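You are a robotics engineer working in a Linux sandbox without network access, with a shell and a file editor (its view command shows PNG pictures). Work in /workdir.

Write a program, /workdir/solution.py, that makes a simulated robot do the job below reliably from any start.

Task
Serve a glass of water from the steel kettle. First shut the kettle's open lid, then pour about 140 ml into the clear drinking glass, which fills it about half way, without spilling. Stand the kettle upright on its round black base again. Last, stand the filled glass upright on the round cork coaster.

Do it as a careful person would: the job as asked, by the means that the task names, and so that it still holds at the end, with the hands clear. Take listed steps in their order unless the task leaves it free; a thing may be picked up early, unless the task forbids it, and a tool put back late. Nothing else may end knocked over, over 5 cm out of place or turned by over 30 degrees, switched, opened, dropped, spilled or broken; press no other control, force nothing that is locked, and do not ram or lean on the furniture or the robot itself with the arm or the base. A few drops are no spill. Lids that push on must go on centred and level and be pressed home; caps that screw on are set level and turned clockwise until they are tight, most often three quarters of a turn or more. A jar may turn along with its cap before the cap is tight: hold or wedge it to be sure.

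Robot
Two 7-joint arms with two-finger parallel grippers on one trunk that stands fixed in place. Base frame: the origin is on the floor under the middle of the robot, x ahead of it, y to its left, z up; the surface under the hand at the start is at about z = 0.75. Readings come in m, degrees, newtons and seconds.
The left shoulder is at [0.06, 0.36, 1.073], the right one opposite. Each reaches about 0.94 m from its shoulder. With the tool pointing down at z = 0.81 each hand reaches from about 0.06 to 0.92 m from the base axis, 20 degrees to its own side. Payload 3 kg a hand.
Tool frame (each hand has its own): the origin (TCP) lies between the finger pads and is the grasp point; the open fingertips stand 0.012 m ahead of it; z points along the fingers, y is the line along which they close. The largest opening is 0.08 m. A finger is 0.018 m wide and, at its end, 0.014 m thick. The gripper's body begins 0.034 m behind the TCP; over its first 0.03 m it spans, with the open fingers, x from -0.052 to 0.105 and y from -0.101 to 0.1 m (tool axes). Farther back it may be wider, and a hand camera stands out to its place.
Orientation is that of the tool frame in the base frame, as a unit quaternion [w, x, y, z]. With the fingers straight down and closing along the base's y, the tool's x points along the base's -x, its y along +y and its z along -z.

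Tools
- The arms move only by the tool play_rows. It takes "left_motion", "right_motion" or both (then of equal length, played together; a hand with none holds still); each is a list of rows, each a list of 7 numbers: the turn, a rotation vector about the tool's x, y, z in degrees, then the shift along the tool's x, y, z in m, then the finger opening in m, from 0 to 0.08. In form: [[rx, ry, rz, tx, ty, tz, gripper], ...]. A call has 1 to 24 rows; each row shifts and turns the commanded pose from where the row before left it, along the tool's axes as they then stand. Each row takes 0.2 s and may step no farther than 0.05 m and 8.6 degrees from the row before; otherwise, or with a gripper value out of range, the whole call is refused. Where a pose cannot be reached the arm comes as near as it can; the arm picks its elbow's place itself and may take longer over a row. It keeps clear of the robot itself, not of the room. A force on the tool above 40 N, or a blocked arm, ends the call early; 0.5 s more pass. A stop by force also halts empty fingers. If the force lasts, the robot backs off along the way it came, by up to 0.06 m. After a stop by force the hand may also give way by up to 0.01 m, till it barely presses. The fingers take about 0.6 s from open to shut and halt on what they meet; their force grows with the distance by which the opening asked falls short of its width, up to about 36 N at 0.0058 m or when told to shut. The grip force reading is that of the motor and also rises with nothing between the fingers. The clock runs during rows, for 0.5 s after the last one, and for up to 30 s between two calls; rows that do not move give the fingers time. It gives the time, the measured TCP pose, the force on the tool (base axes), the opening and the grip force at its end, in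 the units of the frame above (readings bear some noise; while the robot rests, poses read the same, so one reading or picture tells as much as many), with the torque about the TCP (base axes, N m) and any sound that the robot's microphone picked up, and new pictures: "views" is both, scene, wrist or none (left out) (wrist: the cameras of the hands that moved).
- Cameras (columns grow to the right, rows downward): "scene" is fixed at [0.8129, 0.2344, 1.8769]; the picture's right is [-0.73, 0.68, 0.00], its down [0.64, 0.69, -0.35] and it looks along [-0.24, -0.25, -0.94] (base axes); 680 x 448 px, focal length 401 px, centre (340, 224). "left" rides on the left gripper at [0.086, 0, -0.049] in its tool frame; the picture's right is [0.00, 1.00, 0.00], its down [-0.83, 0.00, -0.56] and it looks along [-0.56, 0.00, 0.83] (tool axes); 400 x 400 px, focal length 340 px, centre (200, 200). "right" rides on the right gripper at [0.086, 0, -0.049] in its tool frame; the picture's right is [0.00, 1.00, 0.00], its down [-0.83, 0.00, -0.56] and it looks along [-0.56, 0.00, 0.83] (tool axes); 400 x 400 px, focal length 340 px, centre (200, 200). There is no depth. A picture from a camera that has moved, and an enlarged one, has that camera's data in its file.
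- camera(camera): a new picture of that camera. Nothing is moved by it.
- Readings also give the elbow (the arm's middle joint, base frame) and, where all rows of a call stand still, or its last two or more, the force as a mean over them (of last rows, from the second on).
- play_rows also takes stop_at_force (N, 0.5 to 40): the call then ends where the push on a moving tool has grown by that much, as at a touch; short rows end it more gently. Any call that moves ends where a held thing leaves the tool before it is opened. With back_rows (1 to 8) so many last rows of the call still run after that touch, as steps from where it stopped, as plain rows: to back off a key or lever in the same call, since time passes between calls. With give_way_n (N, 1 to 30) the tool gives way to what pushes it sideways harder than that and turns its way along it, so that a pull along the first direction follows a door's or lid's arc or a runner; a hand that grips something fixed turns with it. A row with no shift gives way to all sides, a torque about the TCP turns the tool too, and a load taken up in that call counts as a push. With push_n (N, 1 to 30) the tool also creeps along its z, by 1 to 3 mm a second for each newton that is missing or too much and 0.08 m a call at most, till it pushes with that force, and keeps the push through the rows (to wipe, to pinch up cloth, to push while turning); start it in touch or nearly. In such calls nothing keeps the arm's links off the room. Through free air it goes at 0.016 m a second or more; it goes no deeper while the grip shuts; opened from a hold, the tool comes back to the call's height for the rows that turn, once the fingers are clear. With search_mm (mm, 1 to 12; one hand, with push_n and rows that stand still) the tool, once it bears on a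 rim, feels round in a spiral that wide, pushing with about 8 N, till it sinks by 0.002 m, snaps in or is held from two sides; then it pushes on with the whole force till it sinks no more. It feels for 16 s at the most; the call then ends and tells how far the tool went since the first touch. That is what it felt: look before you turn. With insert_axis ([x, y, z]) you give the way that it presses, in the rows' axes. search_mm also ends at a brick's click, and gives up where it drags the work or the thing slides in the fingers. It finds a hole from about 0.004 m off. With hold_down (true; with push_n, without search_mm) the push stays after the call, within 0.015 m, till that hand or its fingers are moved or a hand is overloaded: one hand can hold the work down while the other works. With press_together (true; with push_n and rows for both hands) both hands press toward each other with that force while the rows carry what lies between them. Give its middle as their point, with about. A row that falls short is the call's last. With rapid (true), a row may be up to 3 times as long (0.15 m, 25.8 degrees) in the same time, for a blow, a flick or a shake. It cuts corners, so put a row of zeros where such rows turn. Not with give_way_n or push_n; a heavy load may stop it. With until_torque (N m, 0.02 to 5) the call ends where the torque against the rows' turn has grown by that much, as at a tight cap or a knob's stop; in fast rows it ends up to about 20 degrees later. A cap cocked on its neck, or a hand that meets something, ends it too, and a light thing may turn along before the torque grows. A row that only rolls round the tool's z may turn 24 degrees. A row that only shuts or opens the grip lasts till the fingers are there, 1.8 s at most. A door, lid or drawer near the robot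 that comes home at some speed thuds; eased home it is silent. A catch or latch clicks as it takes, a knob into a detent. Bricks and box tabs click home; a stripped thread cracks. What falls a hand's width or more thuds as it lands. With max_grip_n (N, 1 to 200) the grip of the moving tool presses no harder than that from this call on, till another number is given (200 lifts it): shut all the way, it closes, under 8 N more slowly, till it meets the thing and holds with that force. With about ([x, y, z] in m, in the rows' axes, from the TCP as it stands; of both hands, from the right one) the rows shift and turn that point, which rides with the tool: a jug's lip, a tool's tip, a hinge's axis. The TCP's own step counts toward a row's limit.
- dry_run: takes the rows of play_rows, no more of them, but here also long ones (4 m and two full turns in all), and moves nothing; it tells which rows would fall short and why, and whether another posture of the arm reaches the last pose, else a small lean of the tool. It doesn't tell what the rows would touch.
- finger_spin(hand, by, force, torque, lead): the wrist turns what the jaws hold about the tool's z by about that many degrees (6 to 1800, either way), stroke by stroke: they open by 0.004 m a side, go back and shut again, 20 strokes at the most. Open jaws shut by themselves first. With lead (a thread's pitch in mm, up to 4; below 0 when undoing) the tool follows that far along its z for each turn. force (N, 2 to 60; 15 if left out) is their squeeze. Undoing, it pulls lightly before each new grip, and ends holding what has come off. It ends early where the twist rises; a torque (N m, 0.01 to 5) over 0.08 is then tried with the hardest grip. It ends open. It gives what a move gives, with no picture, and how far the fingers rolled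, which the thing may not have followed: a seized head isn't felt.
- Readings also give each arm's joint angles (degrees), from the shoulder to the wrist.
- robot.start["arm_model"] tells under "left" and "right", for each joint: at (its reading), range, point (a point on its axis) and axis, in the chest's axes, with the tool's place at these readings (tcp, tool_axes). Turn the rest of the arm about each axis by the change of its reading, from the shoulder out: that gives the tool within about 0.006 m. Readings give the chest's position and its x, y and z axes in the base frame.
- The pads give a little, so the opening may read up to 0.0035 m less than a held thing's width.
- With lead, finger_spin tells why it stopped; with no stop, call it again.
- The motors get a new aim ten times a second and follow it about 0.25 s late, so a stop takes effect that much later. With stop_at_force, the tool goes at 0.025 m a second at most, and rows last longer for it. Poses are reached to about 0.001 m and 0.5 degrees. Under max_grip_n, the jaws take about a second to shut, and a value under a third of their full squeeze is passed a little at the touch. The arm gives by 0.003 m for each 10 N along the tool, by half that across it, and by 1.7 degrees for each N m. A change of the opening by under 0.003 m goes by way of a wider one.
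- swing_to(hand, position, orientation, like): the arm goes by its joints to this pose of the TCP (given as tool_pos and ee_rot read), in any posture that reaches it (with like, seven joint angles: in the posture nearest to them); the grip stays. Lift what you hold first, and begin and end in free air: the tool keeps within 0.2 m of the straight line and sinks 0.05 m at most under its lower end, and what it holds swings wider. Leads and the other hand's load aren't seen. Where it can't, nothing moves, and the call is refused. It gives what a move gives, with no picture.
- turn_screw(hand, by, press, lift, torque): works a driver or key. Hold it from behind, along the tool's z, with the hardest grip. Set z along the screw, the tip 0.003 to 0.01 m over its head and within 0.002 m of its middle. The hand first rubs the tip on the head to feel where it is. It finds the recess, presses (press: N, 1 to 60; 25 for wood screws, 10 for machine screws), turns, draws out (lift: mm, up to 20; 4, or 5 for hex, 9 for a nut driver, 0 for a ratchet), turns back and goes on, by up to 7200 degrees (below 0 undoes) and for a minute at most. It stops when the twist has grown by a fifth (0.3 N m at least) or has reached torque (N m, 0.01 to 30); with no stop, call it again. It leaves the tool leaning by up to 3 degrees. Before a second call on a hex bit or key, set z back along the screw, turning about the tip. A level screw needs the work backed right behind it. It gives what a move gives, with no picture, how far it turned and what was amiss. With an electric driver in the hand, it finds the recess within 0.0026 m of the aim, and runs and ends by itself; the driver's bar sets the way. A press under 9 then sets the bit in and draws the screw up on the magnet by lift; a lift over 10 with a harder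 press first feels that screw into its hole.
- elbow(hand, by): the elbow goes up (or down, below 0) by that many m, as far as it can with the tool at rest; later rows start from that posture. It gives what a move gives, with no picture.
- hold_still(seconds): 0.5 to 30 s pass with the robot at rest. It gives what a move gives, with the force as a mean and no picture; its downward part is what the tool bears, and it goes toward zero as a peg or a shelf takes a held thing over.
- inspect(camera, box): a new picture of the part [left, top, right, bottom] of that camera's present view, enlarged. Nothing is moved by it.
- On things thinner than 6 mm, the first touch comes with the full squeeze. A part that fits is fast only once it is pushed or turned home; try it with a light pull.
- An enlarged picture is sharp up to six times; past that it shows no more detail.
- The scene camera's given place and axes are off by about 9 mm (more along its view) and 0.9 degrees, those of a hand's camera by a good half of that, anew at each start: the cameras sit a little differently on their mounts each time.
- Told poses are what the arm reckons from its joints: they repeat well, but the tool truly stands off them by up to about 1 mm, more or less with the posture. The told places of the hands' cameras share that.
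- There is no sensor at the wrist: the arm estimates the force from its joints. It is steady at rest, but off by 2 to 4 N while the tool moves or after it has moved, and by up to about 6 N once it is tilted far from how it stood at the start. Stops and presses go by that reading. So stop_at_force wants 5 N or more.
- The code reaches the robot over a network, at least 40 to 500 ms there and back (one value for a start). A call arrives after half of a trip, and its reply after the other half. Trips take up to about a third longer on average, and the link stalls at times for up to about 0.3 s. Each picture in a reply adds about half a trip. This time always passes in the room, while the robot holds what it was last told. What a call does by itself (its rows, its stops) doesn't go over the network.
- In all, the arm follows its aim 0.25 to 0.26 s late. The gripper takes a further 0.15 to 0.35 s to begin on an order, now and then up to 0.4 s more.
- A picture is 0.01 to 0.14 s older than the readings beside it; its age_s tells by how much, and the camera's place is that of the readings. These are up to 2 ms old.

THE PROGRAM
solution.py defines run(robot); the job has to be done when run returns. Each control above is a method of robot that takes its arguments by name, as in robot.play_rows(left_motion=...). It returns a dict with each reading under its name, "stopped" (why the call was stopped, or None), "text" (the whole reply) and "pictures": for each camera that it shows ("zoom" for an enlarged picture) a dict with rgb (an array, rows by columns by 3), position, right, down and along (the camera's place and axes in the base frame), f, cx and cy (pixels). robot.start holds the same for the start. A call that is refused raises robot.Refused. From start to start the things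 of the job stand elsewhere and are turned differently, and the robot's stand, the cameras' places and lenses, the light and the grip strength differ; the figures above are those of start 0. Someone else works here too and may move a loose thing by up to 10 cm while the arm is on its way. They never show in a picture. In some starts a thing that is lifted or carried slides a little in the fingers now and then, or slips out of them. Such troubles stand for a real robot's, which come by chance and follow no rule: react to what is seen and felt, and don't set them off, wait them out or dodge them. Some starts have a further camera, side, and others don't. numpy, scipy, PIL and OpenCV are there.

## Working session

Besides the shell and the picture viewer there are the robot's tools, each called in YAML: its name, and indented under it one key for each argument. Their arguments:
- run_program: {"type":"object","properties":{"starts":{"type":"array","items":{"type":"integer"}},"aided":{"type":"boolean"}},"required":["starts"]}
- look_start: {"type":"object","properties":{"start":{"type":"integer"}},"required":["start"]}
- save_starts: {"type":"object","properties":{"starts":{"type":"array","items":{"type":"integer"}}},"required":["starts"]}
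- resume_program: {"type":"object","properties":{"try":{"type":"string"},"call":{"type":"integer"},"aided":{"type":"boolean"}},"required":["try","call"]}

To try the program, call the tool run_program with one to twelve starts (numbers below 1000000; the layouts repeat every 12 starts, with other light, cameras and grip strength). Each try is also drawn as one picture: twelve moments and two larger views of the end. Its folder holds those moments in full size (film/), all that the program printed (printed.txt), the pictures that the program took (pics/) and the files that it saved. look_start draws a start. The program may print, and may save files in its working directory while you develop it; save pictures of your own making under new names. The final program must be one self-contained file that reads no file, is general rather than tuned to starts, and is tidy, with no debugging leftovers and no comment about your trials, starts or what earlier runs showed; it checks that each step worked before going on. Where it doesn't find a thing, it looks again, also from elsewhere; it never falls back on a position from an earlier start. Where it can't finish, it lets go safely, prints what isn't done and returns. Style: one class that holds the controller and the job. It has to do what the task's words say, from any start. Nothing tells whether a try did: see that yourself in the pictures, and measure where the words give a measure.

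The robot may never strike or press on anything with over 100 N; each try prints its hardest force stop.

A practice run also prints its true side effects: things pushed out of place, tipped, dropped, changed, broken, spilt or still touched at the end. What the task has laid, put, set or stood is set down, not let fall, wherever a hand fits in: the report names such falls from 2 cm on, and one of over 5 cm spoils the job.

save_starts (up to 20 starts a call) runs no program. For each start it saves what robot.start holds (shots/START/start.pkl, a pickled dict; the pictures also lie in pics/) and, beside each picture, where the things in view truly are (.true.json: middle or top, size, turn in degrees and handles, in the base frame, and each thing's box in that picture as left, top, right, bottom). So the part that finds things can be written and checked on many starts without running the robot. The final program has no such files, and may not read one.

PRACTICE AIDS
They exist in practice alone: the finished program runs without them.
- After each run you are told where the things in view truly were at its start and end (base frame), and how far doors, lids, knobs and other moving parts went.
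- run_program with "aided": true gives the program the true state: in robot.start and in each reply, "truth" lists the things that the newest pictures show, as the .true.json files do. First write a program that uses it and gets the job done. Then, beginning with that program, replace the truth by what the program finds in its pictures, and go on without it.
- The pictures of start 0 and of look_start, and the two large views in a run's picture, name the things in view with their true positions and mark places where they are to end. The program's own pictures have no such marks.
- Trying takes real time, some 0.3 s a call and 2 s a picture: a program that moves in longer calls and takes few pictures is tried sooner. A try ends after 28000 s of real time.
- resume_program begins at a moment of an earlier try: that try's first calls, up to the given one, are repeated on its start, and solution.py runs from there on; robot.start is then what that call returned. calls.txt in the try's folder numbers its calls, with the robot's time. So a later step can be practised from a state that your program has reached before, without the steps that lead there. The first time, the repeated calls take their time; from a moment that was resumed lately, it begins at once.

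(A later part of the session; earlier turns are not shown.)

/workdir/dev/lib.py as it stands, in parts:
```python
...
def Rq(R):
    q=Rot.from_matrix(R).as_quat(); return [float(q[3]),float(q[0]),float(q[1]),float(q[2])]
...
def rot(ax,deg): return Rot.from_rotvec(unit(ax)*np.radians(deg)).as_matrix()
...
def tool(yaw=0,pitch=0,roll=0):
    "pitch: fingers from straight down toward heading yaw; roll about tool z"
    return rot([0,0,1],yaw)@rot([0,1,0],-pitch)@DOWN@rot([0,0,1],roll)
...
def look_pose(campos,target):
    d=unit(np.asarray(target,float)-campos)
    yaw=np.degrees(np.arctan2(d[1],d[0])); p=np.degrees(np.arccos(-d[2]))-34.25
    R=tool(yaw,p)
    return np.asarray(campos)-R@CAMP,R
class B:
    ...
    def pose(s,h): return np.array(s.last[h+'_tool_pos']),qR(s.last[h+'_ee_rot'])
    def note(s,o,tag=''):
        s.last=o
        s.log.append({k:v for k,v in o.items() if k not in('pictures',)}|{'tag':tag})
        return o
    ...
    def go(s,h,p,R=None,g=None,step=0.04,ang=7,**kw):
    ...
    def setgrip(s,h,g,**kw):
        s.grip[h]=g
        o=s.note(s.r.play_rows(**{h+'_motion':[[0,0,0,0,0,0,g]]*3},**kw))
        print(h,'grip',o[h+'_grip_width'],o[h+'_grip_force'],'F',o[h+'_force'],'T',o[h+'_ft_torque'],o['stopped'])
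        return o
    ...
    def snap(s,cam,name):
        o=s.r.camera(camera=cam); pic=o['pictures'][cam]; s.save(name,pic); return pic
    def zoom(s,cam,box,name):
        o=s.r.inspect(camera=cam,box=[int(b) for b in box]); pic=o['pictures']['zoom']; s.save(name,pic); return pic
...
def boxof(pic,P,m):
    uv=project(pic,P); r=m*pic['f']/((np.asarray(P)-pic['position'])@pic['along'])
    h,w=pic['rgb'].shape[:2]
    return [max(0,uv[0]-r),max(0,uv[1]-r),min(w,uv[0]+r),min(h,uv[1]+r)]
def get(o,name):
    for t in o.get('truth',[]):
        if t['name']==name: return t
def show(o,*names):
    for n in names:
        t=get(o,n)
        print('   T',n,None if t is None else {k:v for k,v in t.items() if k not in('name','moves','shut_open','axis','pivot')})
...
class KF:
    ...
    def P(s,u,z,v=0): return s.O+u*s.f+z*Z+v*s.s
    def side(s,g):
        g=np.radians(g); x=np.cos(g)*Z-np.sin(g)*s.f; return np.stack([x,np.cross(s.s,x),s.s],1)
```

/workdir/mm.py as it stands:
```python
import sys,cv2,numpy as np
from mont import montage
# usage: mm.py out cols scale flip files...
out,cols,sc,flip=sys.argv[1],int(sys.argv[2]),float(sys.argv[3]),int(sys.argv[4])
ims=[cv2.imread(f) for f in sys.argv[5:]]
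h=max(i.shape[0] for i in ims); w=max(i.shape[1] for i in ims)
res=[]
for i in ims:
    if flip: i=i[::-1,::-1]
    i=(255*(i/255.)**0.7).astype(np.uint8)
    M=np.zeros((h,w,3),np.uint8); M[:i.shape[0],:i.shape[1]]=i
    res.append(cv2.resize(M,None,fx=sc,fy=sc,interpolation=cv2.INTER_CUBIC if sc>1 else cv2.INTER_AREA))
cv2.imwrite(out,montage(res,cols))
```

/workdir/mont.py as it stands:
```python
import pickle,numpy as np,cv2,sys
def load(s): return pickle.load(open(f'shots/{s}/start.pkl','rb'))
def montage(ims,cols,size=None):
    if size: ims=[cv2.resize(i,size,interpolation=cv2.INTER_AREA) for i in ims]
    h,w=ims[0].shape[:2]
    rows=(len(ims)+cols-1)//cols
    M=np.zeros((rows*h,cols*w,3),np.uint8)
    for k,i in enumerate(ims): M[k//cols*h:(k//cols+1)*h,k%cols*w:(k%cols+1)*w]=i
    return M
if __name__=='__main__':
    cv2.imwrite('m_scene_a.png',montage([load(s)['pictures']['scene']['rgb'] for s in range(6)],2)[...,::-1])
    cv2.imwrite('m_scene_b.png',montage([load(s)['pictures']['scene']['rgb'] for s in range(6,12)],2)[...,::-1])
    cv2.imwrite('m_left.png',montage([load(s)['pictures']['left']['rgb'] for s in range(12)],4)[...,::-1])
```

```bash
cd /workdir/runs/006_start3; grep -v "^left\|^chest\|^right_" printed.txt | cut -c1-210 | head -14; python3 ../../mm.py /workdir/v.png 3 1.2 0 my_pre.png my_grr.png my_upr.png; python3 ../../mm.py /workdir/v2.png 3 1.2 1 my_grz.png my_upz.png
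```

```text
t=26.1 left go [0.5  0.3  1.15] err [-0.5 -0.4 -0.1] ang 0.39 F [-1.1, -1.0, -0.6] T [0.21, -0.18, 0.08] w 0.08 q [3.1, -31.9, 5.0, 144.2, 0.4, 47.5, 7.3]
t=27.9 right go [ 0.65 -0.09  1.1 ] err [ 0.1 -0.3  0.1] ang 0.15 F [0.4, 0.2, -0.3] T [0.07, -0.03, 0.12] w 0.062 q [-9.5, 4.4, 35.3, 122.3, 51.5, 19.3, -69.8]
t: 33.3
t=34.8 right go [ 0.6777 -0.0821  0.882 ] err [ 0.2741 -0.5015 -0.3   ] ang 0.13 F [-1.0, -1.9, 2.9] T [-0.04, 0.19, -0.01] w 0.062 q [44.1, 36.8, -11.4, 118.5, -138.1, 66.3, 33.9]
t=36.5 right go [ 0.7376 -0.0852  0.882 ] err [-0.4437 -0.8613  0.4   ] ang 0.20 F [-1.3, -0.6, 1.6] T [-0.05, 0.05, -0.29] w 0.062 q [40.2, 42.3, -12.2, 107.5, -140.1, 60.4, 32.6]
t=38.8 right go [ 0.7776 -0.0873  0.882 ] err [ 0.1112  0.2321 -0.1   ] ang 0.46 F [-1.0, -0.3, 1.9] T [-0.22, -0.07, -0.07] w 0.062 q [37.6, 46.9, -12.5, 98.7, -140.9, 56.4, 30.9]
right grip 0.0516 3.9 F [-1.0, 1.2, 2.3] T [-0.3, 0.16, -0.01] None
   T kettle {'centre': [0.783, 0.005, 0.858], 'size': [0.211, 0.156, 0.185], 'yaw': -91.0, 'tilt': 1, 'foot_top_z': [0.764, 0.952], 'handles': [[0.781, -0.09, 0.876]]}
right grip 0.0416 27.9 F [-1.0, -1.5, -8.6] T [-0.98, -0.12, -0.04] None
   T kettle {'centre': [0.787, 0.007, 0.867], 'size': [0.211, 0.156, 0.185], 'yaw': -93.0, 'tilt': 5, 'foot_top_z': [0.765, 0.969], 'handles': [[0.782, -0.089, 0.878]]}
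t=46.0 right go [ 0.7776 -0.0873  0.892 ] err [ 0.0112 -0.2679  1.6   ] ang 1.33 F [-0.1, -1.2, -7.7] T [-0.99, 0.22, 0.06] w 0.0396 q [37.4, 45.3, -12.3, 99.4, -140.9, 55.7, 31.9]
   T kettle {'centre': [0.789, 0.007, 0.889], 'size': [0.211, 0.156, 0.185], 'yaw': -94.0, 'tilt': 11, 'foot_top_z': [0.777, 1.001], 'handles': [[0.782, -0.089, 0.89]]}
t=47.3 right go [ 0.7776 -0.0873  0.902 ] err [-0.0888 -0.1679 -0.1   ] ang 0.33 F [0.5, -1.3, -8.3] T [-0.96, 0.08, -0.18] w 0.0396 q [37.6, 44.2, -12.6, 100.0, -140.9, 55.3, 30.6]
   T kettle {'centre': [0.789, 0.007, 0.896], 'size': [0.211, 0.156, 0.185], 'yaw': -94.0, 'tilt': 10, 'foot_top_z': [0.785, 1.006], 'handles': [[0.782, -0.089, 0.898]]}
```

View /workdir/v.png

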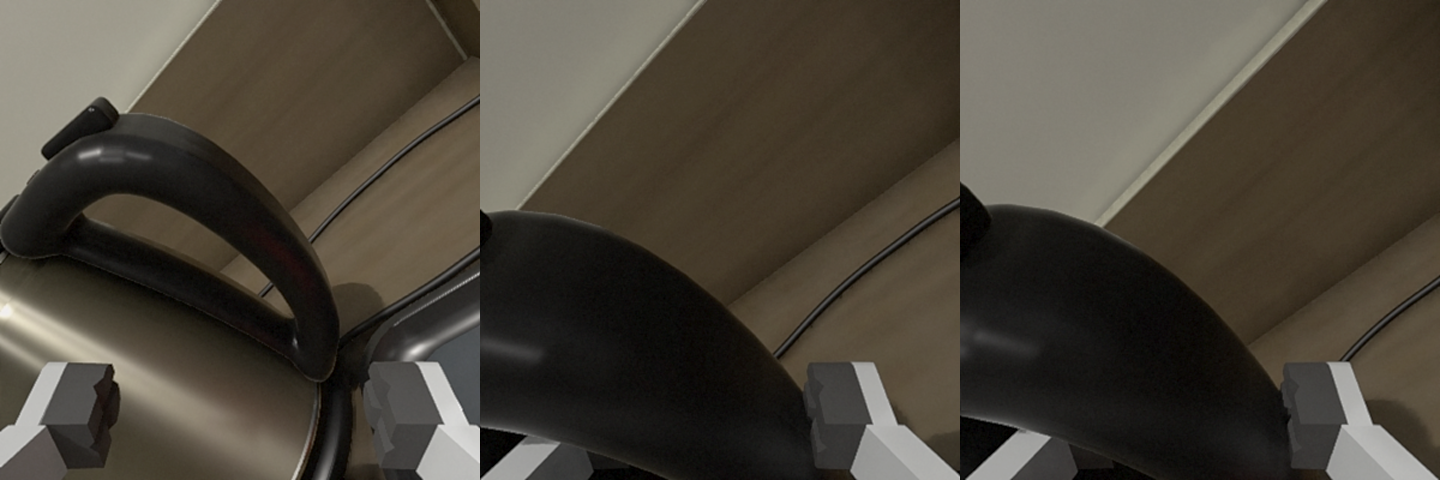

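View /workdir/v2.png

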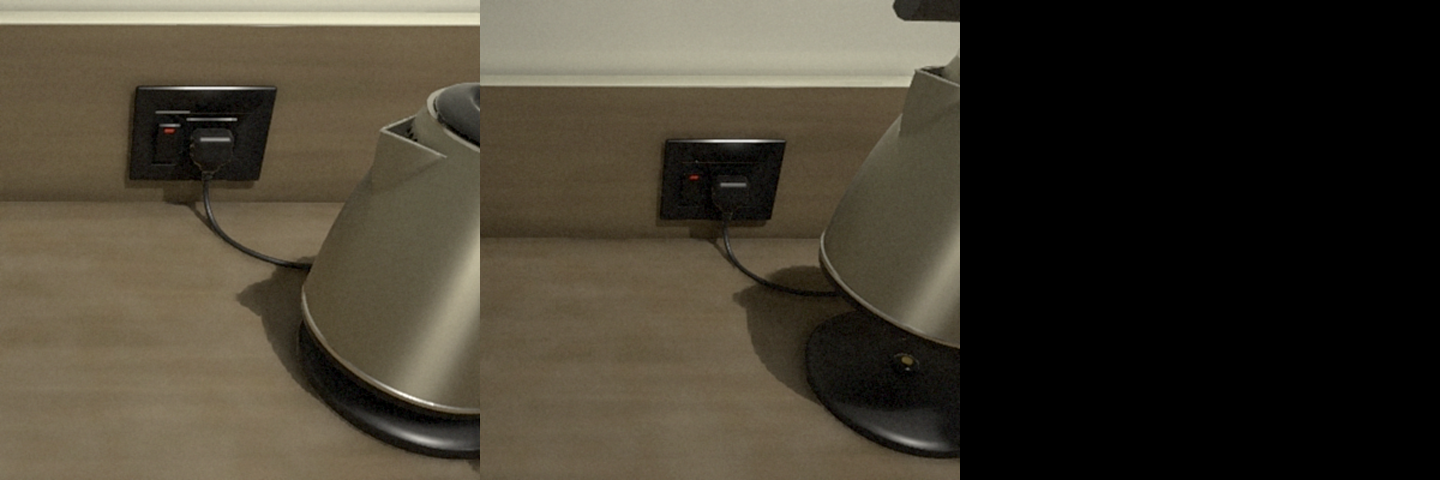

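```bash
cd /workdir
cat >> dev/lib.py <<'E'
def kpose(o):
    "kettle rotation (cols f, left, up) and origin (axis at table level) from truth"
    k=get(o,'kettle'); l=get(o,'kettle lid'); w=get(o,'kettle switch')
    A=[];Bp=[]
    if k: A+=[[-0.0272,0,0.108],[-0.1215,0,0.127]]; Bp+=[k['centre'],k['handles'][0]]
    if l: A+=[[-0.049,0,0.199],[0.0005,0,0.192]]; Bp+=[l['pivot'],l['centre']]
    if w: A+=[[-0.088,0,0.203]]; Bp+=[w['pivot']]
    if not l: return None
    A=np.array(A);Bp=np.array(Bp)
    a=np.vstack([A-A.mean(0),[0,-0.1,0]]); bb=np.vstack([Bp-Bp.mean(0),0.1*np.array(l['axis'])])
    R=Rot.align_vectors(bb,a)[0].as_matrix()
    return Bp.mean(0)-R@A.mean(0),R
def kshow(o,b=None):
    r=kpose(o)
    if r is None: print('   no kettle'); return
    O,R=r
    e=Rot.from_matrix(R).as_euler('ZYX',degrees=True)
    txt=''
    if b:
        p,Rt=b.pose('right'); Rr=R.T@Rt
        txt=' tcp in kettle %s gamma %.1f z_t %s'%(R.T@(p-O),np.degrees(np.arctan2(Rr[2,1],Rr[0,1])),Rr[:,2])
    print('   kettle O',O,'yaw,pitch,roll',np.round(e,1),'lip',O+R@[0.072,0,0.179],txt)
    return r
E
cat > dev/e5.py <<'E'
def run(robot):
    b=B(robot); k=get(robot.start,'kettle'); K=KF(k['centre'][0]+0.0015,k['centre'][1]+0.0272); P=K.P
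    G=np.array(get(robot.start,'glass')['centre'])
    R=tool(50,45)
    b.go('right',P(-0.09,0.36),R,g=0)
    b.go('right',P(-0.075,0.275),R)
    b.go('right',P(-0.03,0.28),R,step=0.01)
    p,R=look_pose(G+[-0.24,0.0,0.1],G+[0,0,0.02])
    b.go('left',p+[0,0,0.1],R); b.go('left',p,R)
    b.go('right',P(-0.13,0.35,-0.13),g=0.062)
    R=K.side(45); T=P(-0.1225,0.132)
    o=b.note(robot.swing_to(hand='right',position=list(T-0.1*K.s+0.15*Z),orientation=Rq(R),like=[15,47,13,100,-150,65,20]))
    b.go('right',T-0.1*K.s,R)
    b.go('right',T,R,step=0.02)
    o=b.setgrip('right',0.0,views='scene'); kshow(o,b)
    o=b.go('right',T+0.06*Z,R,step=0.01,views='scene'); O,Rk=kshow(o,b)
    p,Rt=b.pose('right'); lip=Rt.T@(O+Rk@[0.072,0,0.179]-p); Rrel=Rk.T@Rt
    def at(th,L,**kw):
        Rt=rot(Z,K.yaw)@rot([0,1,0],th)@Rrel
        return b.go('right',L-Rt@lip,Rt,step=0.02,ang=3,**kw)
    L=np.array([G[0],G[1],0.85])-0.015*K.f
    at(0,L+[0,-0.07,0.17])
    for th,h in [(20,0.12),(30,0.085),(38,0.06),(44,0.045),(48,0.04),(52,0.035),(56,0.03),(59,0.03),(62,0.03),(65,0.03),(68,0.03),(71,0.03)]:
        o=at(th,L+h*Z,views='scene'); kshow(o,b); show(o,'glass')
        o=b.note(robot.hold_still(seconds=2)); print('   mean',o['right_mean force'],o['right_ft_torque'],[l for l in o['text'].split('\n') if 'heard' in l])
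        if th>40:
            b.zoom('left',boxof(robot.camera(camera='left')['pictures']['left'],G+0.03*Z,0.09),'p%d'%th)
    at(30,L+0.085*Z)
E
cat dev/lib.py dev/kin.py dev/e5.py > solution.py
```

```text
(no output)
```

run_program:
  starts: [9]
  aided: true

```text
start 9: the program ran to its end; ended at 86 s after 55 calls; force stops 0; side effects: kettle is still touched; picture: runs/007_start9/film.png
truly, at the start (base frame, m): kettle lid middle [0.832, 0.001, 0.996], turned to 79.9 degrees (shut 0.0, open 80.0); kettle middle [0.832, 0.008, 0.858], turned -93.0 degrees; glass middle [0.712, 0.269, 0.8], turned -56.0 degrees; coaster top [0.348, 0.093, 0.756], turned 0.0 degrees; spray trigger middle [0.686, -0.23, 0.917], turned to -0.0 degrees (shut 0.0, open 20.0); kettle switch middle [0.828, -0.066, 0.947], turned to 0.0 degrees (shut 0.0, open 14.0); spray bottle middle [0.665, -0.236, 0.853], turned -165.0 degrees; coiled cord middle [0.773, 0.491, 1.014]; red cloth middle [0.682, -0.131, 0.761], its own corners [[0.625, -0.186, 0.756], [0.609, -0.174, 0.757], [0.744, -0.171, 0.759], [0.758, -0.164, 0.756]], 43% lying open; tray middle [0.71, -0.167, 0.759], turned -93.0 degrees
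truly, at the end (base frame, m): kettle lid middle [0.709, 0.179, 1.07], turned to 79.8 degrees (shut 0.0, open 80.0); kettle middle [0.728, 0.142, 0.938], turned -105.0 degrees; glass middle [0.712, 0.269, 0.8], turned -56.0 degrees; coaster top [0.348, 0.093, 0.756], turned 0.0 degrees; kettle switch middle [0.698, 0.101, 1.043], turned to 0.0 degrees (shut 0.0, open 14.0); kettle base middle [0.834, 0.036, 0.762], turned -93.0 degrees; red cloth middle [0.682, -0.131, 0.761], its own corners [[0.625, -0.186, 0.756], [0.609, -0.175, 0.757], [0.744, -0.171, 0.759], [0.758, -0.164, 0.756]], 43% lying open; spray trigger middle [0.686, -0.23, 0.917], turned to -0.0 degrees (shut 0.0, open 20.0); coiled cord middle [0.773, 0.491, 1.014]; left desk drawer middle [0.47, 0.228, 0.628], slid to 0.0 (shut 0.0, open 0.35); tray middle [0.71, -0.167, 0.759], turned -93.0 degrees; coaster middle [0.348, 0.093, 0.753], turned 0.0 degrees; spray bottle middle [0.664, -0.236, 0.853], turned -165.0 degrees; kettle cord middle [0.942, -0.094, 0.754]; kettle plug middle [1.029, 0.159, 0.82], turned -90.0 degrees; kettle socket switch middle [1.041, 0.198, 0.824], turned to 14.0 degrees (shut 0.0, open 14.0)
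truly, parts that move: kettle lid turns from 0 (shut) to 80 (open) degrees: 79.9 at the start, 68.1 to 79.9 on the way, 79.8 at the end; spray trigger turns from 0 (shut) to 20 (open) degrees: -0 at the start, -0 to -0 on the way, -0 at the end; kettle switch turns from 0 (shut) to 14 (open) degrees: 0 at the start, 0 to 0 on the way, 0 at the end; kettle socket switch turns from 0 (shut) to 14 (open) degrees: 14 at the start, 14 to 14 on the way, 14 at the end; left desk drawer slides from 0 (shut) to 350 (open) mm: 0 at the start, 0 to 0 on the way, 0 at the end
212 ]
   T glass {'centre': [0.712, 0.269, 0.8], 'size': [0.08, 0.078, 0.1], 'yaw': -56.0, 'tilt': 0, 'foot_top_z': [0.75, 0.85]}
   mean [1.36, -3.04, -8.33] [0.41, 0.7, -0.06] []
t=68.0 right go [0.7123 0.124  1.0279] err [-0.3027  0.9065  0.953 ] ang 0.20 F [1.2, -2.6, -7.0] T [0.28, 1.04, -0.27] w 0.0295 q [78.6, 51.2, -50.1, 85.8, -90.6, 31.3, -74.4]
   kettle O [0.7509 0.1391 0.8497] yaw,pitch,roll [ 75.2  34.  -17.6] lip [0.738  0.3029 0.9509]  tcp in kettle [-0.1198 -0.0086  0.1393] gamma -176.4 z_t [ 0.2104 -0.9466 -0.2444]
   T glass {'centre': [0.712, 0.269, 0.8], 'size': [0.08, 0.078, 0.1], 'yaw': -56.0, 'tilt': 0, 'foot_top_z': [0.75, 0.85]}
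   mean [1.29, -3.01, -7.6] [0.27, 0.91, -0.12] []
t=72.0 right go [0.7127 0.1319 1.0345] err [-0.7173 -7.0035 -5.737 ] ang 2.88 F [1.1, -3.0, -7.3] T [0.29, 0.96, -0.14] w 0.0294 q [78.6, 51.2, -50.1, 85.8, -90.6, 31.3, -74.4]
   kettle O [0.75   0.1391 0.8496] yaw,pitch,roll [ 75.3  34.1 -17.4] lip [0.7376 0.3028 0.9508]  tcp in kettle [-0.1197 -0.0087  0.1392] gamma -176.4 z_t [ 0.2086 -0.9478 -0.2413]
   T glass {'centre': [0.712, 0.269, 0.8], 'size': [0.08, 0.078, 0.1], 'yaw': -56.0, 'tilt': 0, 'foot_top_z': [0.75, 0.85]}
   mean [1.33, -2.94, -7.37] [0.31, 0.97, -0.12] []
t=76.0 right go [0.7131 0.1401 1.0407] err [ -1.1493 -15.2471 -11.9035] ang 5.87 F [1.5, -3.2, -7.6] T [0.3, 0.94, -0.14] w 0.0294 q [78.6, 51.2, -50.1, 85.8, -90.6, 31.3, -74.4]
   kettle O [0.75   0.1391 0.8496] yaw,pitch,roll [ 75.3  34.1 -17.4] lip [0.7376 0.3028 0.9508]  tcp in kettle [-0.1197 -0.0087  0.1392] gamma -176.4 z_t [ 0.2086 -0.9478 -0.2413]
   T glass {'centre': [0.712, 0.269, 0.8], 'size': [0.08, 0.078, 0.1], 'yaw': -56.0, 'tilt': 0, 'foot_top_z': [0.75, 0.85]}
   mean [1.36, -3.26, -7.53] [0.26, 0.91, -0.15] []
t=80.0 right go [0.7136 0.1487 1.0464] err [ -1.5976 -23.8016 -17.6294] ang 8.87 F [1.5, -3.3, -7.4] T [0.22, 0.93, -0.13] w 0.0294 q [78.6, 51.2, -50.1, 85.8, -90.6, 31.3, -74.4]
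   kettle O [0.75   0.1391 0.8496] yaw,pitch,roll [ 75.3  34.1 -17.4] lip [0.7376 0.3028 0.9508]  tcp in kettle [-0.1197 -0.0087  0.1392] gamma -176.4 z_t [ 0.2086 -0.9478 -0.2413]
   T glass {'centre': [0.712, 0.269, 0.8], 'size': [0.08, 0.078, 0.1], 'yaw': -56.0, 'tilt': 0, 'foot_top_z': [0.75, 0.85]}
   mean [1.61, -3.47, -7.35] [0.24, 0.98, -0.15] []
t=85.9 right go [0.7092 0.0654 0.9917] err [ 0.3682 -0.4961 -0.0869] ang 0.45 F [1.5, -2.4, -8.2] T [-0.22, 0.92, -0.29] w 0.0294 q [80.2, 50.0, -52.4, 95.1, -108.1, 30.5, -23.9]
```

```bash
cd /workdir/runs/007_start9; grep -v "T glass" printed.txt | cut -c1-200 | sed -n 8,42p; python3 ../../mm.py /workdir/v.png 3 1.0 1 my_p44.png my_p56.png my_p71.png
```

```text
t=18.4 right go [ 0.7272 -0.0819  0.882 ] err [-0.7259  0.5985  0.1   ] ang 0.18 F [1.4, -2.7, 0.7] T [0.66, 0.5, 0.1] w 0.0621 q [25.9, 40.6, 4.2, 110.3, -144.8, 67.1, 26.3]
t=20.2 right go [ 0.8271 -0.0871  0.882 ] err [ 0.4112 -0.3679 -1.5   ] ang 0.58 F [1.4, -2.3, 1.1] T [0.4, 0.62, -0.17] w 0.0619 q [22.0, 52.3, 2.7, 87.2, -146.6, 54.9, 22.2]
right grip 0.0468 25.2 F [-0.4, -4.5, -4.5] T [-0.34, 0.86, 0.15] None
   kettle O [0.8371 0.0627 0.7812] yaw,pitch,roll [ 83.2 -14.9   0. ] lip [0.84   0.086  0.9727]  tcp in kettle [-0.1197 -0.0079  0.1342] gamma -151.1 z_t [ 0.0648 -0.9975 -0.0276]
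t=28.4 right go [ 0.8271 -0.0871  0.942 ] err [ 0.2112 -1.4679 -0.8   ] ang 0.44 F [1.4, -2.1, -8.8] T [-0.32, 0.65, -0.27] w 0.0466 q [22.0, 45.2, 2.3, 90.4, -145.0, 52.2, 19.6]
   kettle O [0.8405 0.0627 0.8453] yaw,pitch,roll [ 82.7 -16.   -0.7] lip [0.8408 0.0829 1.0372]  tcp in kettle [-0.1196 -0.0079  0.1339] gamma -151.1 z_t [ 0.0667 -0.9973 -0.0314]
t=30.8 right go [ 0.7091 -0.0077  0.9749] err [-0.2699 -1.407   1.3425] ang 0.33 F [1.1, -3.8, -7.5] T [-0.25, 0.77, -0.06] w 0.046 q [31.6, 30.5, 3.5, 109.7, -138.7, 57.2, 2.7]
t=32.8 right go [0.7089 0.0584 0.9931] err [ 0.1335 -0.4254  1.5017] ang 0.39 F [1.5, -4.3, -8.4] T [-0.31, 0.51, -0.1] w 0.0424 q [36.7, 34.3, 3.4, 100.3, -129.1, 55.2, -25.9]
   kettle O [0.7155 0.1368 0.8327] yaw,pitch,roll [84.7 16.3 -3. ] lip [0.717  0.2565 0.984 ]  tcp in kettle [-0.1214 -0.0078  0.133 ] gamma -154.2 z_t [ 0.1012 -0.9918 -0.0776]
   mean [1.11, -3.04, -1.79] [-0.13, 0.65, 0.03] []
t=37.0 right go [0.7092 0.0654 0.9917] err [ 0.1682 -0.1961  0.3131] ang 0.20 F [0.8, -3.6, -2.0] T [0.03, 0.58, -0.01] w 0.0409 q [38.2, 35.4, 2.4, 98.7, -127.0, 55.0, -37.4]
   kettle O [0.7197 0.1181 0.8198] yaw,pitch,roll [83.3 24.9 -5. ] lip [0.7205 0.2593 0.9513]  tcp in kettle [-0.1212 -0.0076  0.1335] gamma -156.0 z_t [ 0.1186 -0.988  -0.0984]
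   mean [0.64, -3.14, -2.08] [-0.04, 0.66, 0.01] []
t=40.9 right go [0.7097 0.0751 0.9924] err [-0.1407  0.1937 -0.0652] ang 0.37 F [0.9, -3.8, -3.2] T [0.08, 0.68, -0.03] w 0.0382 q [39.3, 36.3, 1.8, 97.0, -125.3, 54.4, -46.3]
   kettle O [0.7259 0.1164 0.8166] yaw,pitch,roll [81.8 28.2 -7.6] lip [0.7234 0.2656 0.939 ]  tcp in kettle [-0.1209 -0.0077  0.1347] gamma -159.9 z_t [ 0.1443 -0.9807 -0.1317]
   mean [0.86, -3.82, -3.55] [0.02, 0.56, -0.03] []
t=44.9 right go [0.7102 0.0847 0.9956] err [-0.0425 -0.6818  0.0019] ang 0.20 F [0.8, -4.1, -2.2] T [0.3, 0.63, -0.01] w 0.037 q [40.3, 37.0, 1.4, 95.3, -123.6, 54.6, -53.8]
   kettle O [0.7299 0.1115 0.8175] yaw,pitch,roll [80.2 32.2 -9.7] lip [0.7266 0.2694 0.9284]  tcp in kettle [-0.1207 -0.0081  0.135 ] gamma -161.7 z_t [ 0.1577 -0.9766 -0.146 ]
   mean [0.6, -3.32, -1.87] [0.41, 0.79, -0.06] []
t=49.1 right go [0.7106 0.0921 1.0022] err [-0.7313 -0.1011  1.9472] ang 0.40 F [1.5, -3.8, -8.9] T [0.17, 0.63, 0.08] w 0.0358 q [40.8, 37.1, 1.3, 93.9, -121.7, 54.1, -59.5]
   kettle O [0.733  0.1134 0.8251] yaw,pitch,roll [ 79.7  33.9 -11. ] lip [0.7275 0.2747 0.9308]  tcp in kettle [-0.1207 -0.0071  0.1357] gamma -163.6 z_t [ 0.1644 -0.9724 -0.1655]
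   mean [1.48, -2.92, -8.62] [0.16, 0.56, -0.07] []
t=53.4 right go [0.7111 0.1003 1.0082] err [ 0.2386  0.8928 -0.1612] ang 0.14 F [1.6, -1.3, -9.5] T [0.2, 0.77, -0.22] w 0.0345 q [41.6, 37.9, 1.2, 92.1, -120.2, 54.3, -65.2]
   kettle O [0.7375 0.1168 0.8279] yaw,pitch,roll [ 78.6  35.3 -12.7] lip [0.7304 0.2811 0.9287]  tcp in kettle [-0.1208 -0.0077  0.1368] gamma -166.2 z_t [ 0.172  -0.9679 -0.1834]
   mean [2.04, -0.89, -8.92] [0.29, 0.87, -0.2] []
t=57.6 right go [0.7115 0.1093 1.0136] err [-0.5306 -0.2601  0.4304] ang 0.73 F [1.4, -3.0, -7.3] T [0.22, 0.96, -0.13] w 0.0336 q [41.9, 38.1, 1.2, 90.8, -118.9, 53.5, -70.3]
   kettle O [0.7386 0.1203 0.8334] yaw,pitch,roll [ 78.4  36.6 -13.6] lip [0.7296 0.287  0.9301]  tcp in kettle [-0.121  -0.0077  0.1371] gamma -168.3 z_t [ 0.1806 -0.9634 -0.1983]
   mean [0.9, -2.19, -8.42] [0.22, 0.81, -0.05] []
t=62.0 right go [0.7119 0.1164 1.021 ] err [-0.0068 -0.5388 -0.5515] ang 0.25 F [1.4, -3.3, -8.1] T [0.32, 0.69, -0.03] w 0.0329 q [42.6, 38.7, 1.1, 89.1, -117.3, 54.4, -75.4]
   kettle O [0.7432 0.1201 0.8399] yaw,pitch,roll [ 77.1  38.6 -15.6] lip [0.7331 0.2905 0.9299]  tcp in kettle [-0.1212 -0.0075  0.1372] gamma -169.6 z_t [ 0.1818 -0.9602 -0.212 ]
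   mean [1.36, -3.04, -8.33] [0.41, 0.7, -0.06] []
t=68.0 right go [0.7123 0.124  1.0279] err [-0.3027  0.9065  0.953 ] ang 0.20 F [1.2, -2.6, -7.0] T [0.28, 1.04, -0.27] w 0.0295 q [78.6, 51.2, -50.1, 85.8, -90.6, 31.3, -74.4]
   kettle O [0.7509 0.1391 0.8497] yaw,pitch,roll [ 75.2  34.  -17.6] lip [0.738  0.3029 0.9509]  tcp in kettle [-0.1198 -0.0086  0.1393] gamma -176.4 z_t [ 0.2104 -0.9466 -0.2444]
   mean [1.29, -3.01, -7.6] [0.27, 0.91, -0.12] []
t=72.0 right go [0.7127 0.1319 1.0345] err [-0.7173 -7.0035 -5.737 ] ang 2.88 F [1.1, -3.0, -7.3] T [0.29, 0.96, -0.14] w 0.0294 q [78.6, 51.2, -50.1, 85.8, -90.6, 31.3, -74.4]
```

View /workdir/runs/007_start9/film.png

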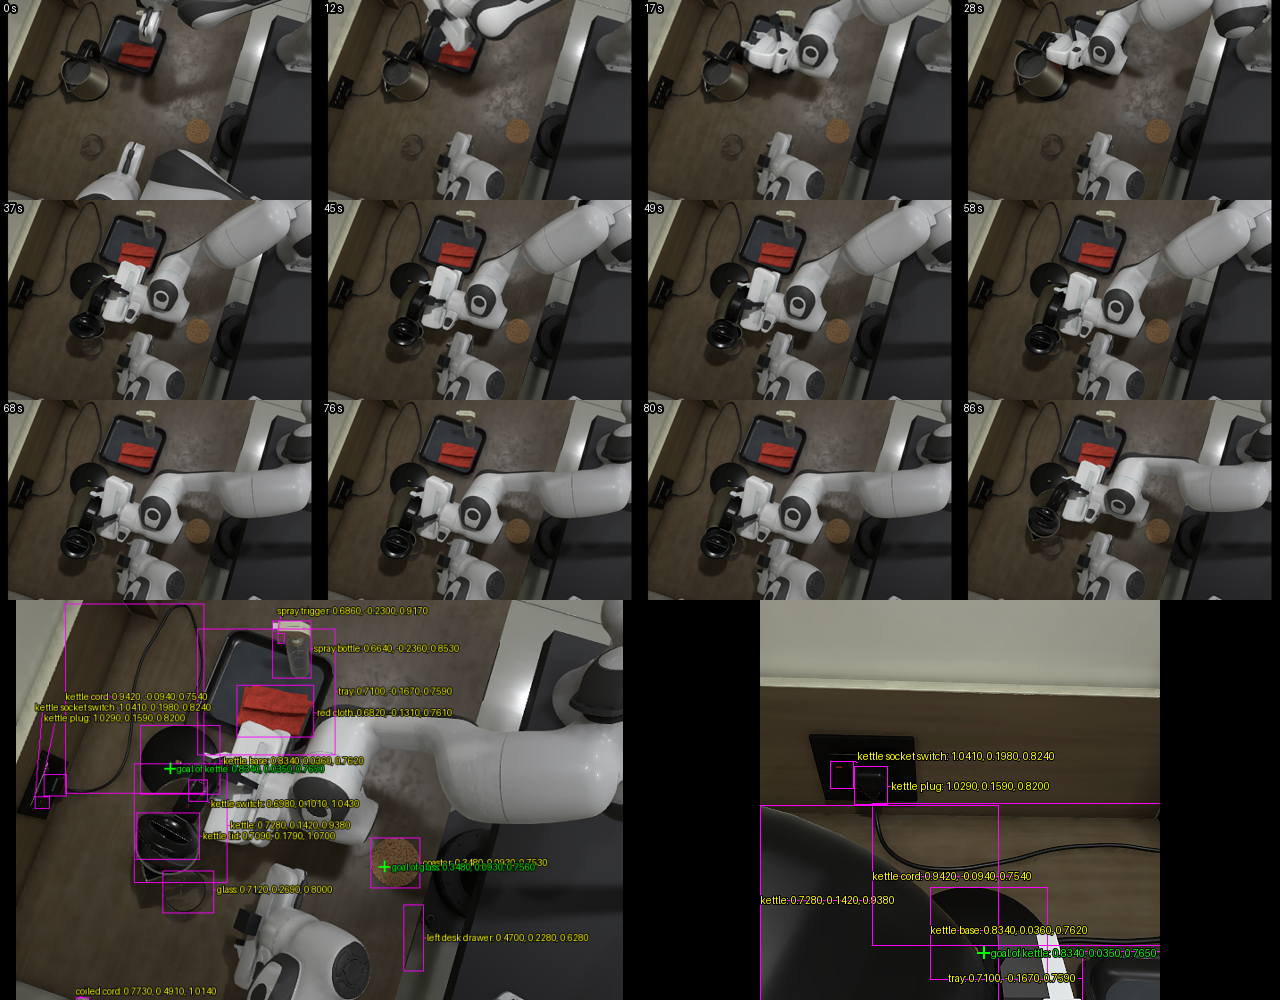

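```bash
cd /workdir
python3 - <<'E'
import re
s=open('dev/lib.py').read()
s=s.replace("if l: A+=[[-0.049,0,0.199],[0.0005,0,0.192]]; Bp+=[l['pivot'],l['centre']]","if l: A+=[[-0.049,0,0.199],list(np.array([-0.049,0,0.199])+rot([0,1,0],-l['now'])@[0.0495,0,-0.007])]; Bp+=[l['pivot'],l['centre']]")
open('dev/lib.py','w').write(s)
E
cat > dev/e6.py <<'E'
def run(robot):
    b=B(robot); k=get(robot.start,'kettle'); K=KF(k['centre'][0]+0.0015,k['centre'][1]+0.0272); P=K.P
    G=np.array(get(robot.start,'glass')['centre'])
    R=tool(50,45)
    b.go('right',P(-0.09,0.36),R,g=0)
    b.go('right',P(-0.075,0.275),R)
    H=np.array([-0.049,0.199])
    for ang in [85,70,55,40,25,12]:
        u,z=H+0.08*np.array([np.cos(np.radians(ang)),np.sin(np.radians(ang))])
        o=b.go('right',P(u,z),R,stop_at_force=12,views='scene'); show(o,'kettle lid'); print([l for l in o['text'].split('\n') if 'heard' in l])
    o=b.go('right',P(0.03,0.2),R,stop_at_force=10,views='scene'); show(o,'kettle lid'); kshow(o); print([l for l in o['text'].split('\n') if 'heard' in l])
    b.go('right',P(0.0,0.3),R)
    p,R=look_pose(np.array([0.55,0.36,0.95]),P(0,0.1))
    b.go('left',p+[0,0,0.1],R); b.go('left',p,R)
    b.go('right',P(-0.13,0.35,-0.13),g=0.03)
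    R=K.side(90); T=P(-0.092,0.128)
    o=b.note(robot.swing_to(hand='right',position=list(T-0.1*K.s+0.15*Z),orientation=Rq(R),like=[15,47,13,100,-150,65,60]))
    b.go('right',T-0.1*K.s,R)
    b.snap('right','pre')
    b.go('right',T-0.04*K.s,R,step=0.02)
    b.go('right',T,R,step=0.02,stop_at_force=8)
    for w in [0.05,0.06,0.07,0.08]:
        o=b.setgrip('right',w,views='scene'); kshow(o,b)
    b.snap('right','grr')
    for dz in [0.01,0.03,0.08]:
        o=b.go('right',T+dz*Z,R,step=0.01,views='scene'); kshow(o,b)
    b.snap('right','upr')
E
cat dev/lib.py dev/kin.py dev/e6.py > solution.py
```

```text
(no output)
```

run_program:
  starts: [9]
  aided: true

```text
start 9: the program ran to its end; ended at 53 s after 27 calls; force stops 0; side effects: kettle is still touched; picture: runs/008_start9/film.png
truly, at the start (base frame, m): kettle lid middle [0.832, 0.001, 0.996], turned to 79.9 degrees (shut 0.0, open 80.0); kettle middle [0.832, 0.008, 0.858], turned -93.0 degrees; glass middle [0.712, 0.269, 0.8], turned -56.0 degrees; coaster top [0.348, 0.093, 0.756], turned 0.0 degrees; spray trigger middle [0.686, -0.23, 0.917], turned to -0.0 degrees (shut 0.0, open 20.0); kettle switch middle [0.828, -0.066, 0.947], turned to 0.0 degrees (shut 0.0, open 14.0); spray bottle middle [0.665, -0.236, 0.853], turned -165.0 degrees; coiled cord middle [0.773, 0.491, 1.014]; red cloth middle [0.682, -0.131, 0.761], its own corners [[0.625, -0.186, 0.756], [0.609, -0.174, 0.757], [0.744, -0.171, 0.759], [0.758, -0.164, 0.756]], 43% lying open; tray middle [0.71, -0.167, 0.759], turned -93.0 degrees
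truly, at the end (base frame, m): kettle lid middle [0.848, 0.031, 1.024], turned to -0.0 degrees (shut 0.0, open 80.0); kettle middle [0.844, 0.006, 0.939], turned -95.0 degrees; glass middle [0.712, 0.269, 0.8], turned -56.0 degrees; coaster top [0.348, 0.093, 0.756], turned 0.0 degrees; kettle switch middle [0.84, -0.07, 1.026], turned to -0.0 degrees (shut 0.0, open 14.0); kettle base middle [0.834, 0.036, 0.762], turned -93.0 degrees; spray trigger middle [0.686, -0.23, 0.917], turned to -0.0 degrees (shut 0.0, open 20.0); kettle cord middle [0.942, -0.094, 0.754]; red cloth middle [0.682, -0.131, 0.761], its own corners [[0.625, -0.186, 0.756], [0.609, -0.174, 0.757], [0.744, -0.171, 0.759], [0.758, -0.164, 0.756]], 43% lying open; tray middle [0.71, -0.167, 0.759], turned -93.0 degrees; coiled cord middle [0.773, 0.491, 1.014]; spray bottle middle [0.665, -0.236, 0.853], turned -165.0 degrees; kettle plug middle [1.029, 0.159, 0.82], turned -90.0 degrees; kettle socket switch middle [1.041, 0.198, 0.824], turned to 14.0 degrees (shut 0.0, open 14.0); left desk drawer middle [0.47, 0.228, 0.628], slid to 0.0 (shut 0.0, open 0.35); coaster middle [0.348, 0.093, 0.753], turned 0.0 degrees
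truly, parts that move: kettle lid turns from 0 (shut) to 80 (open) degrees: 79.9 at the start, -0 to 79.9 on the way, -0 at the end; spray trigger turns from 0 (shut) to 20 (open) degrees: -0 at the start, -0 to -0 on the way, -0 at the end; kettle switch turns from 0 (shut) to 14 (open) degrees: 0 at the start, 0 to 0 on the way, -0 at the end; kettle socket switch turns from 0 (shut) to 14 (open) degrees: 14 at the start, 14 to 14 on the way, 14 at the end; left desk drawer slides from 0 (shut) to 350 (open) mm: 0 at the start, 0 to 0 on the way, 0 at the end
9   ] ang 0.36 F [3.2, -3.8, 2.3] T [0.56, 0.89, 0.03] w 0.03 q [31.3, 49.8, -3.3, 92.6, -140.9, 57.3, 69.6]
STOPPED stopped in row 2 (right hand): the force on the tool changed by as much as was asked; the commanded pose now lies on the row's line, as far along as the tool got
t=32.2 right go [ 0.8287 -0.0567  0.878 ] err [-8.6851  0.0739  0.6   ] ang 0.43 F [1.7, -4.0, 0.8] T [0.54, 0.58, -0.16] w 0.03 q [29.5, 53.6, -3.5, 84.9, -141.1, 53.6, 68.0]
right grip 0.0496 0.0 F [1.8, -3.5, 3.3] T [0.53, 0.62, 0.02] None
   kettle O [0.8367 0.0353 0.7501] yaw,pitch,roll [85.9 -0.1  0.1] lip [0.8422 0.1067 0.9293]  tcp in kettle [-0.0925  0.0104  0.1282] gamma -90.1 z_t [ 0.0192 -0.9998 -0.0015]
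right grip 0.0565 0.1 F [0.5, -3.9, 1.2] T [0.29, 0.28, 0.03] None
   kettle O [0.837  0.0353 0.7501] yaw,pitch,roll [85.6 -0.1  0.1] lip [0.8429 0.1066 0.9293]  tcp in kettle [-0.0925  0.0105  0.1275] gamma -90.5 z_t [ 0.0254 -0.9997  0.0052]
right grip 0.0619 0.0 F [0.0, -3.9, 1.6] T [-0.08, 0.64, 0.08] None
   kettle O [0.8381 0.0351 0.7508] yaw,pitch,roll [85.4 -0.6  0. ] lip [0.8439 0.1049 0.9306]  tcp in kettle [-0.0916  0.0109  0.1278] gamma -91.3 z_t [ 0.0302 -0.9995  0.0034]
right grip 0.0631 0.0 F [0.5, -3.3, 0.1] T [0.09, 0.61, -0.15] None
   kettle O [0.8381 0.0351 0.7508] yaw,pitch,roll [85.4 -0.6  0. ] lip [0.8439 0.1049 0.9306]  tcp in kettle [-0.0918  0.0108  0.1275] gamma -91.3 z_t [ 0.0302 -0.9995  0.0034]
t=49.2 right go [ 0.8287 -0.0567  0.888 ] err [-0.1851  0.7739 -1.9   ] ang 0.62 F [1.0, -2.7, -9.1] T [-0.17, 0.7, 0.01] w 0.0638 q [29.1, 53.9, -3.5, 83.0, -140.9, 51.8, 66.7]
   kettle O [0.844  0.0369 0.7599] yaw,pitch,roll [85.5 -0.8  1.3] lip [0.8534 0.1058 0.9398]  tcp in kettle [-0.0919  0.011   0.1273] gamma -91.1 z_t [ 0.0292 -0.9995  0.0129]
t=50.5 right go [ 0.8287 -0.0567  0.908 ] err [ 0.2149 -1.0261  0.4   ] ang 0.33 F [1.0, -3.3, -9.5] T [-0.08, 0.63, -0.09] w 0.0638 q [29.2, 51.4, -3.7, 84.5, -140.4, 51.7, 65.9]
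   kettle O [0.846  0.0348 0.7818] yaw,pitch,roll [85.3 -0.8  0.6] lip [0.8537 0.1038 0.9619]  tcp in kettle [-0.0917  0.0109  0.1278] gamma -91.0 z_t [ 0.0262 -0.9996  0.013 ]
t=52.2 right go [ 0.8287 -0.0567  0.958 ] err [-0.6851 -1.3261 -1.    ] ang 0.42 F [1.2, -3.9, -8.8] T [-0.2, 0.77, 0.11] w 0.0639 q [28.9, 45.7, -3.8, 86.7, -139.1, 48.5, 63.5]
   kettle O [0.8443 0.0358 0.8312] yaw,pitch,roll [85.4 -1.3  1.2] lip [0.8534 0.1031 1.0118]  tcp in kettle [-0.0918  0.0113  0.1278] gamma -91.2 z_t [ 0.0242 -0.9996  0.0138]
```

```bash
cd /workdir
tail -3 runs/008_start9/calls.txt; grep -n "lid\|heard\|^\[" runs/008_start9/printed.txt | cut -c1-150 | head -16
cat > dev/e7.py <<'E'
def run(robot):
    b=B(robot); K=KF(0.834,0.035); P=K.P; b.grip['right']=0.08
    G=np.array([0.712,0.269,0.8])
    o=robot.camera(camera='scene'); O,Rk=kshow(o,b)
    p,R=look_pose(G+[-0.26,0.1,0.12],G+[0,0,0.02])
    b.go('left',p,R)
    p,Rt=b.pose('right'); lip=Rt.T@(O+Rk@[0.072,0,0.179]-p); Rrel=Rk.T@Rt
    def at(th,L,**kw):
        Rt=rot(Z,K.yaw)@rot([0,1,0],th)@Rrel
        return b.go('right',L-Rt@lip,Rt,step=0.02,ang=3,**kw)
    L=np.array([G[0],G[1],0.85])-0.015*K.f
    at(0,L+[0,-0.07,0.17])
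    for th,h in [(20,0.12),(35,0.09),(45,0.07),(52,0.05),(58,0.04),(62,0.035),(66,0.03),(69,0.03),(72,0.03),(75,0.03),(78,0.03)]:
        o=at(th,L+h*Z,views='scene'); kshow(o,b)
        o=b.note(robot.hold_still(seconds=2)); print('   mean',o['right_mean force'],o['right_ft_torque'],[l for l in o['text'].split('\n') if 'heard' in l])
        if th>40:
            b.zoom('left',boxof(robot.camera(camera='left')['pictures']['left'],G+0.03*Z,0.09),'p%d'%th)
    o=at(30,L+0.1*Z,views='scene'); kshow(o,b); print(o['truth'])
E
cat dev/lib.py dev/kin.py dev/e7.py > solution.py
```

```text
25 50.5 s play_rows
26 52.2 s play_rows
27 52.4 s camera
4:   T kettle lid {'centre': [0.832, 0.011, 0.995], 'handles': [[0.832, 0.004, 0.998]], 'now': 71.8}
5:[]
7:   T kettle lid {'centre': [0.833, 0.026, 0.994], 'handles': [[0.833, 0.02, 0.999]], 'now': 63.6}
8:[]
10:   T kettle lid {'centre': [0.834, 0.038, 0.987], 'handles': [[0.834, 0.033, 0.993]], 'now': 49.7}
11:[]
13:   T kettle lid {'centre': [0.835, 0.045, 0.978], 'handles': [[0.834, 0.042, 0.985]], 'now': 37.1}
14:[]
16:   T kettle lid {'centre': [0.833, 0.034, 0.942], 'handles': [[0.833, 0.035, 0.95]], 'now': -0.0}
17:['heard: click']
19:   T kettle lid {'centre': [0.833, 0.034, 0.942], 'handles': [[0.833, 0.035, 0.95]], 'now': -0.0}
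20:[]
23:   T kettle lid {'centre': [0.833, 0.034, 0.942], 'handles': [[0.833, 0.035, 0.95]], 'now': -0.0}
25:[]
```

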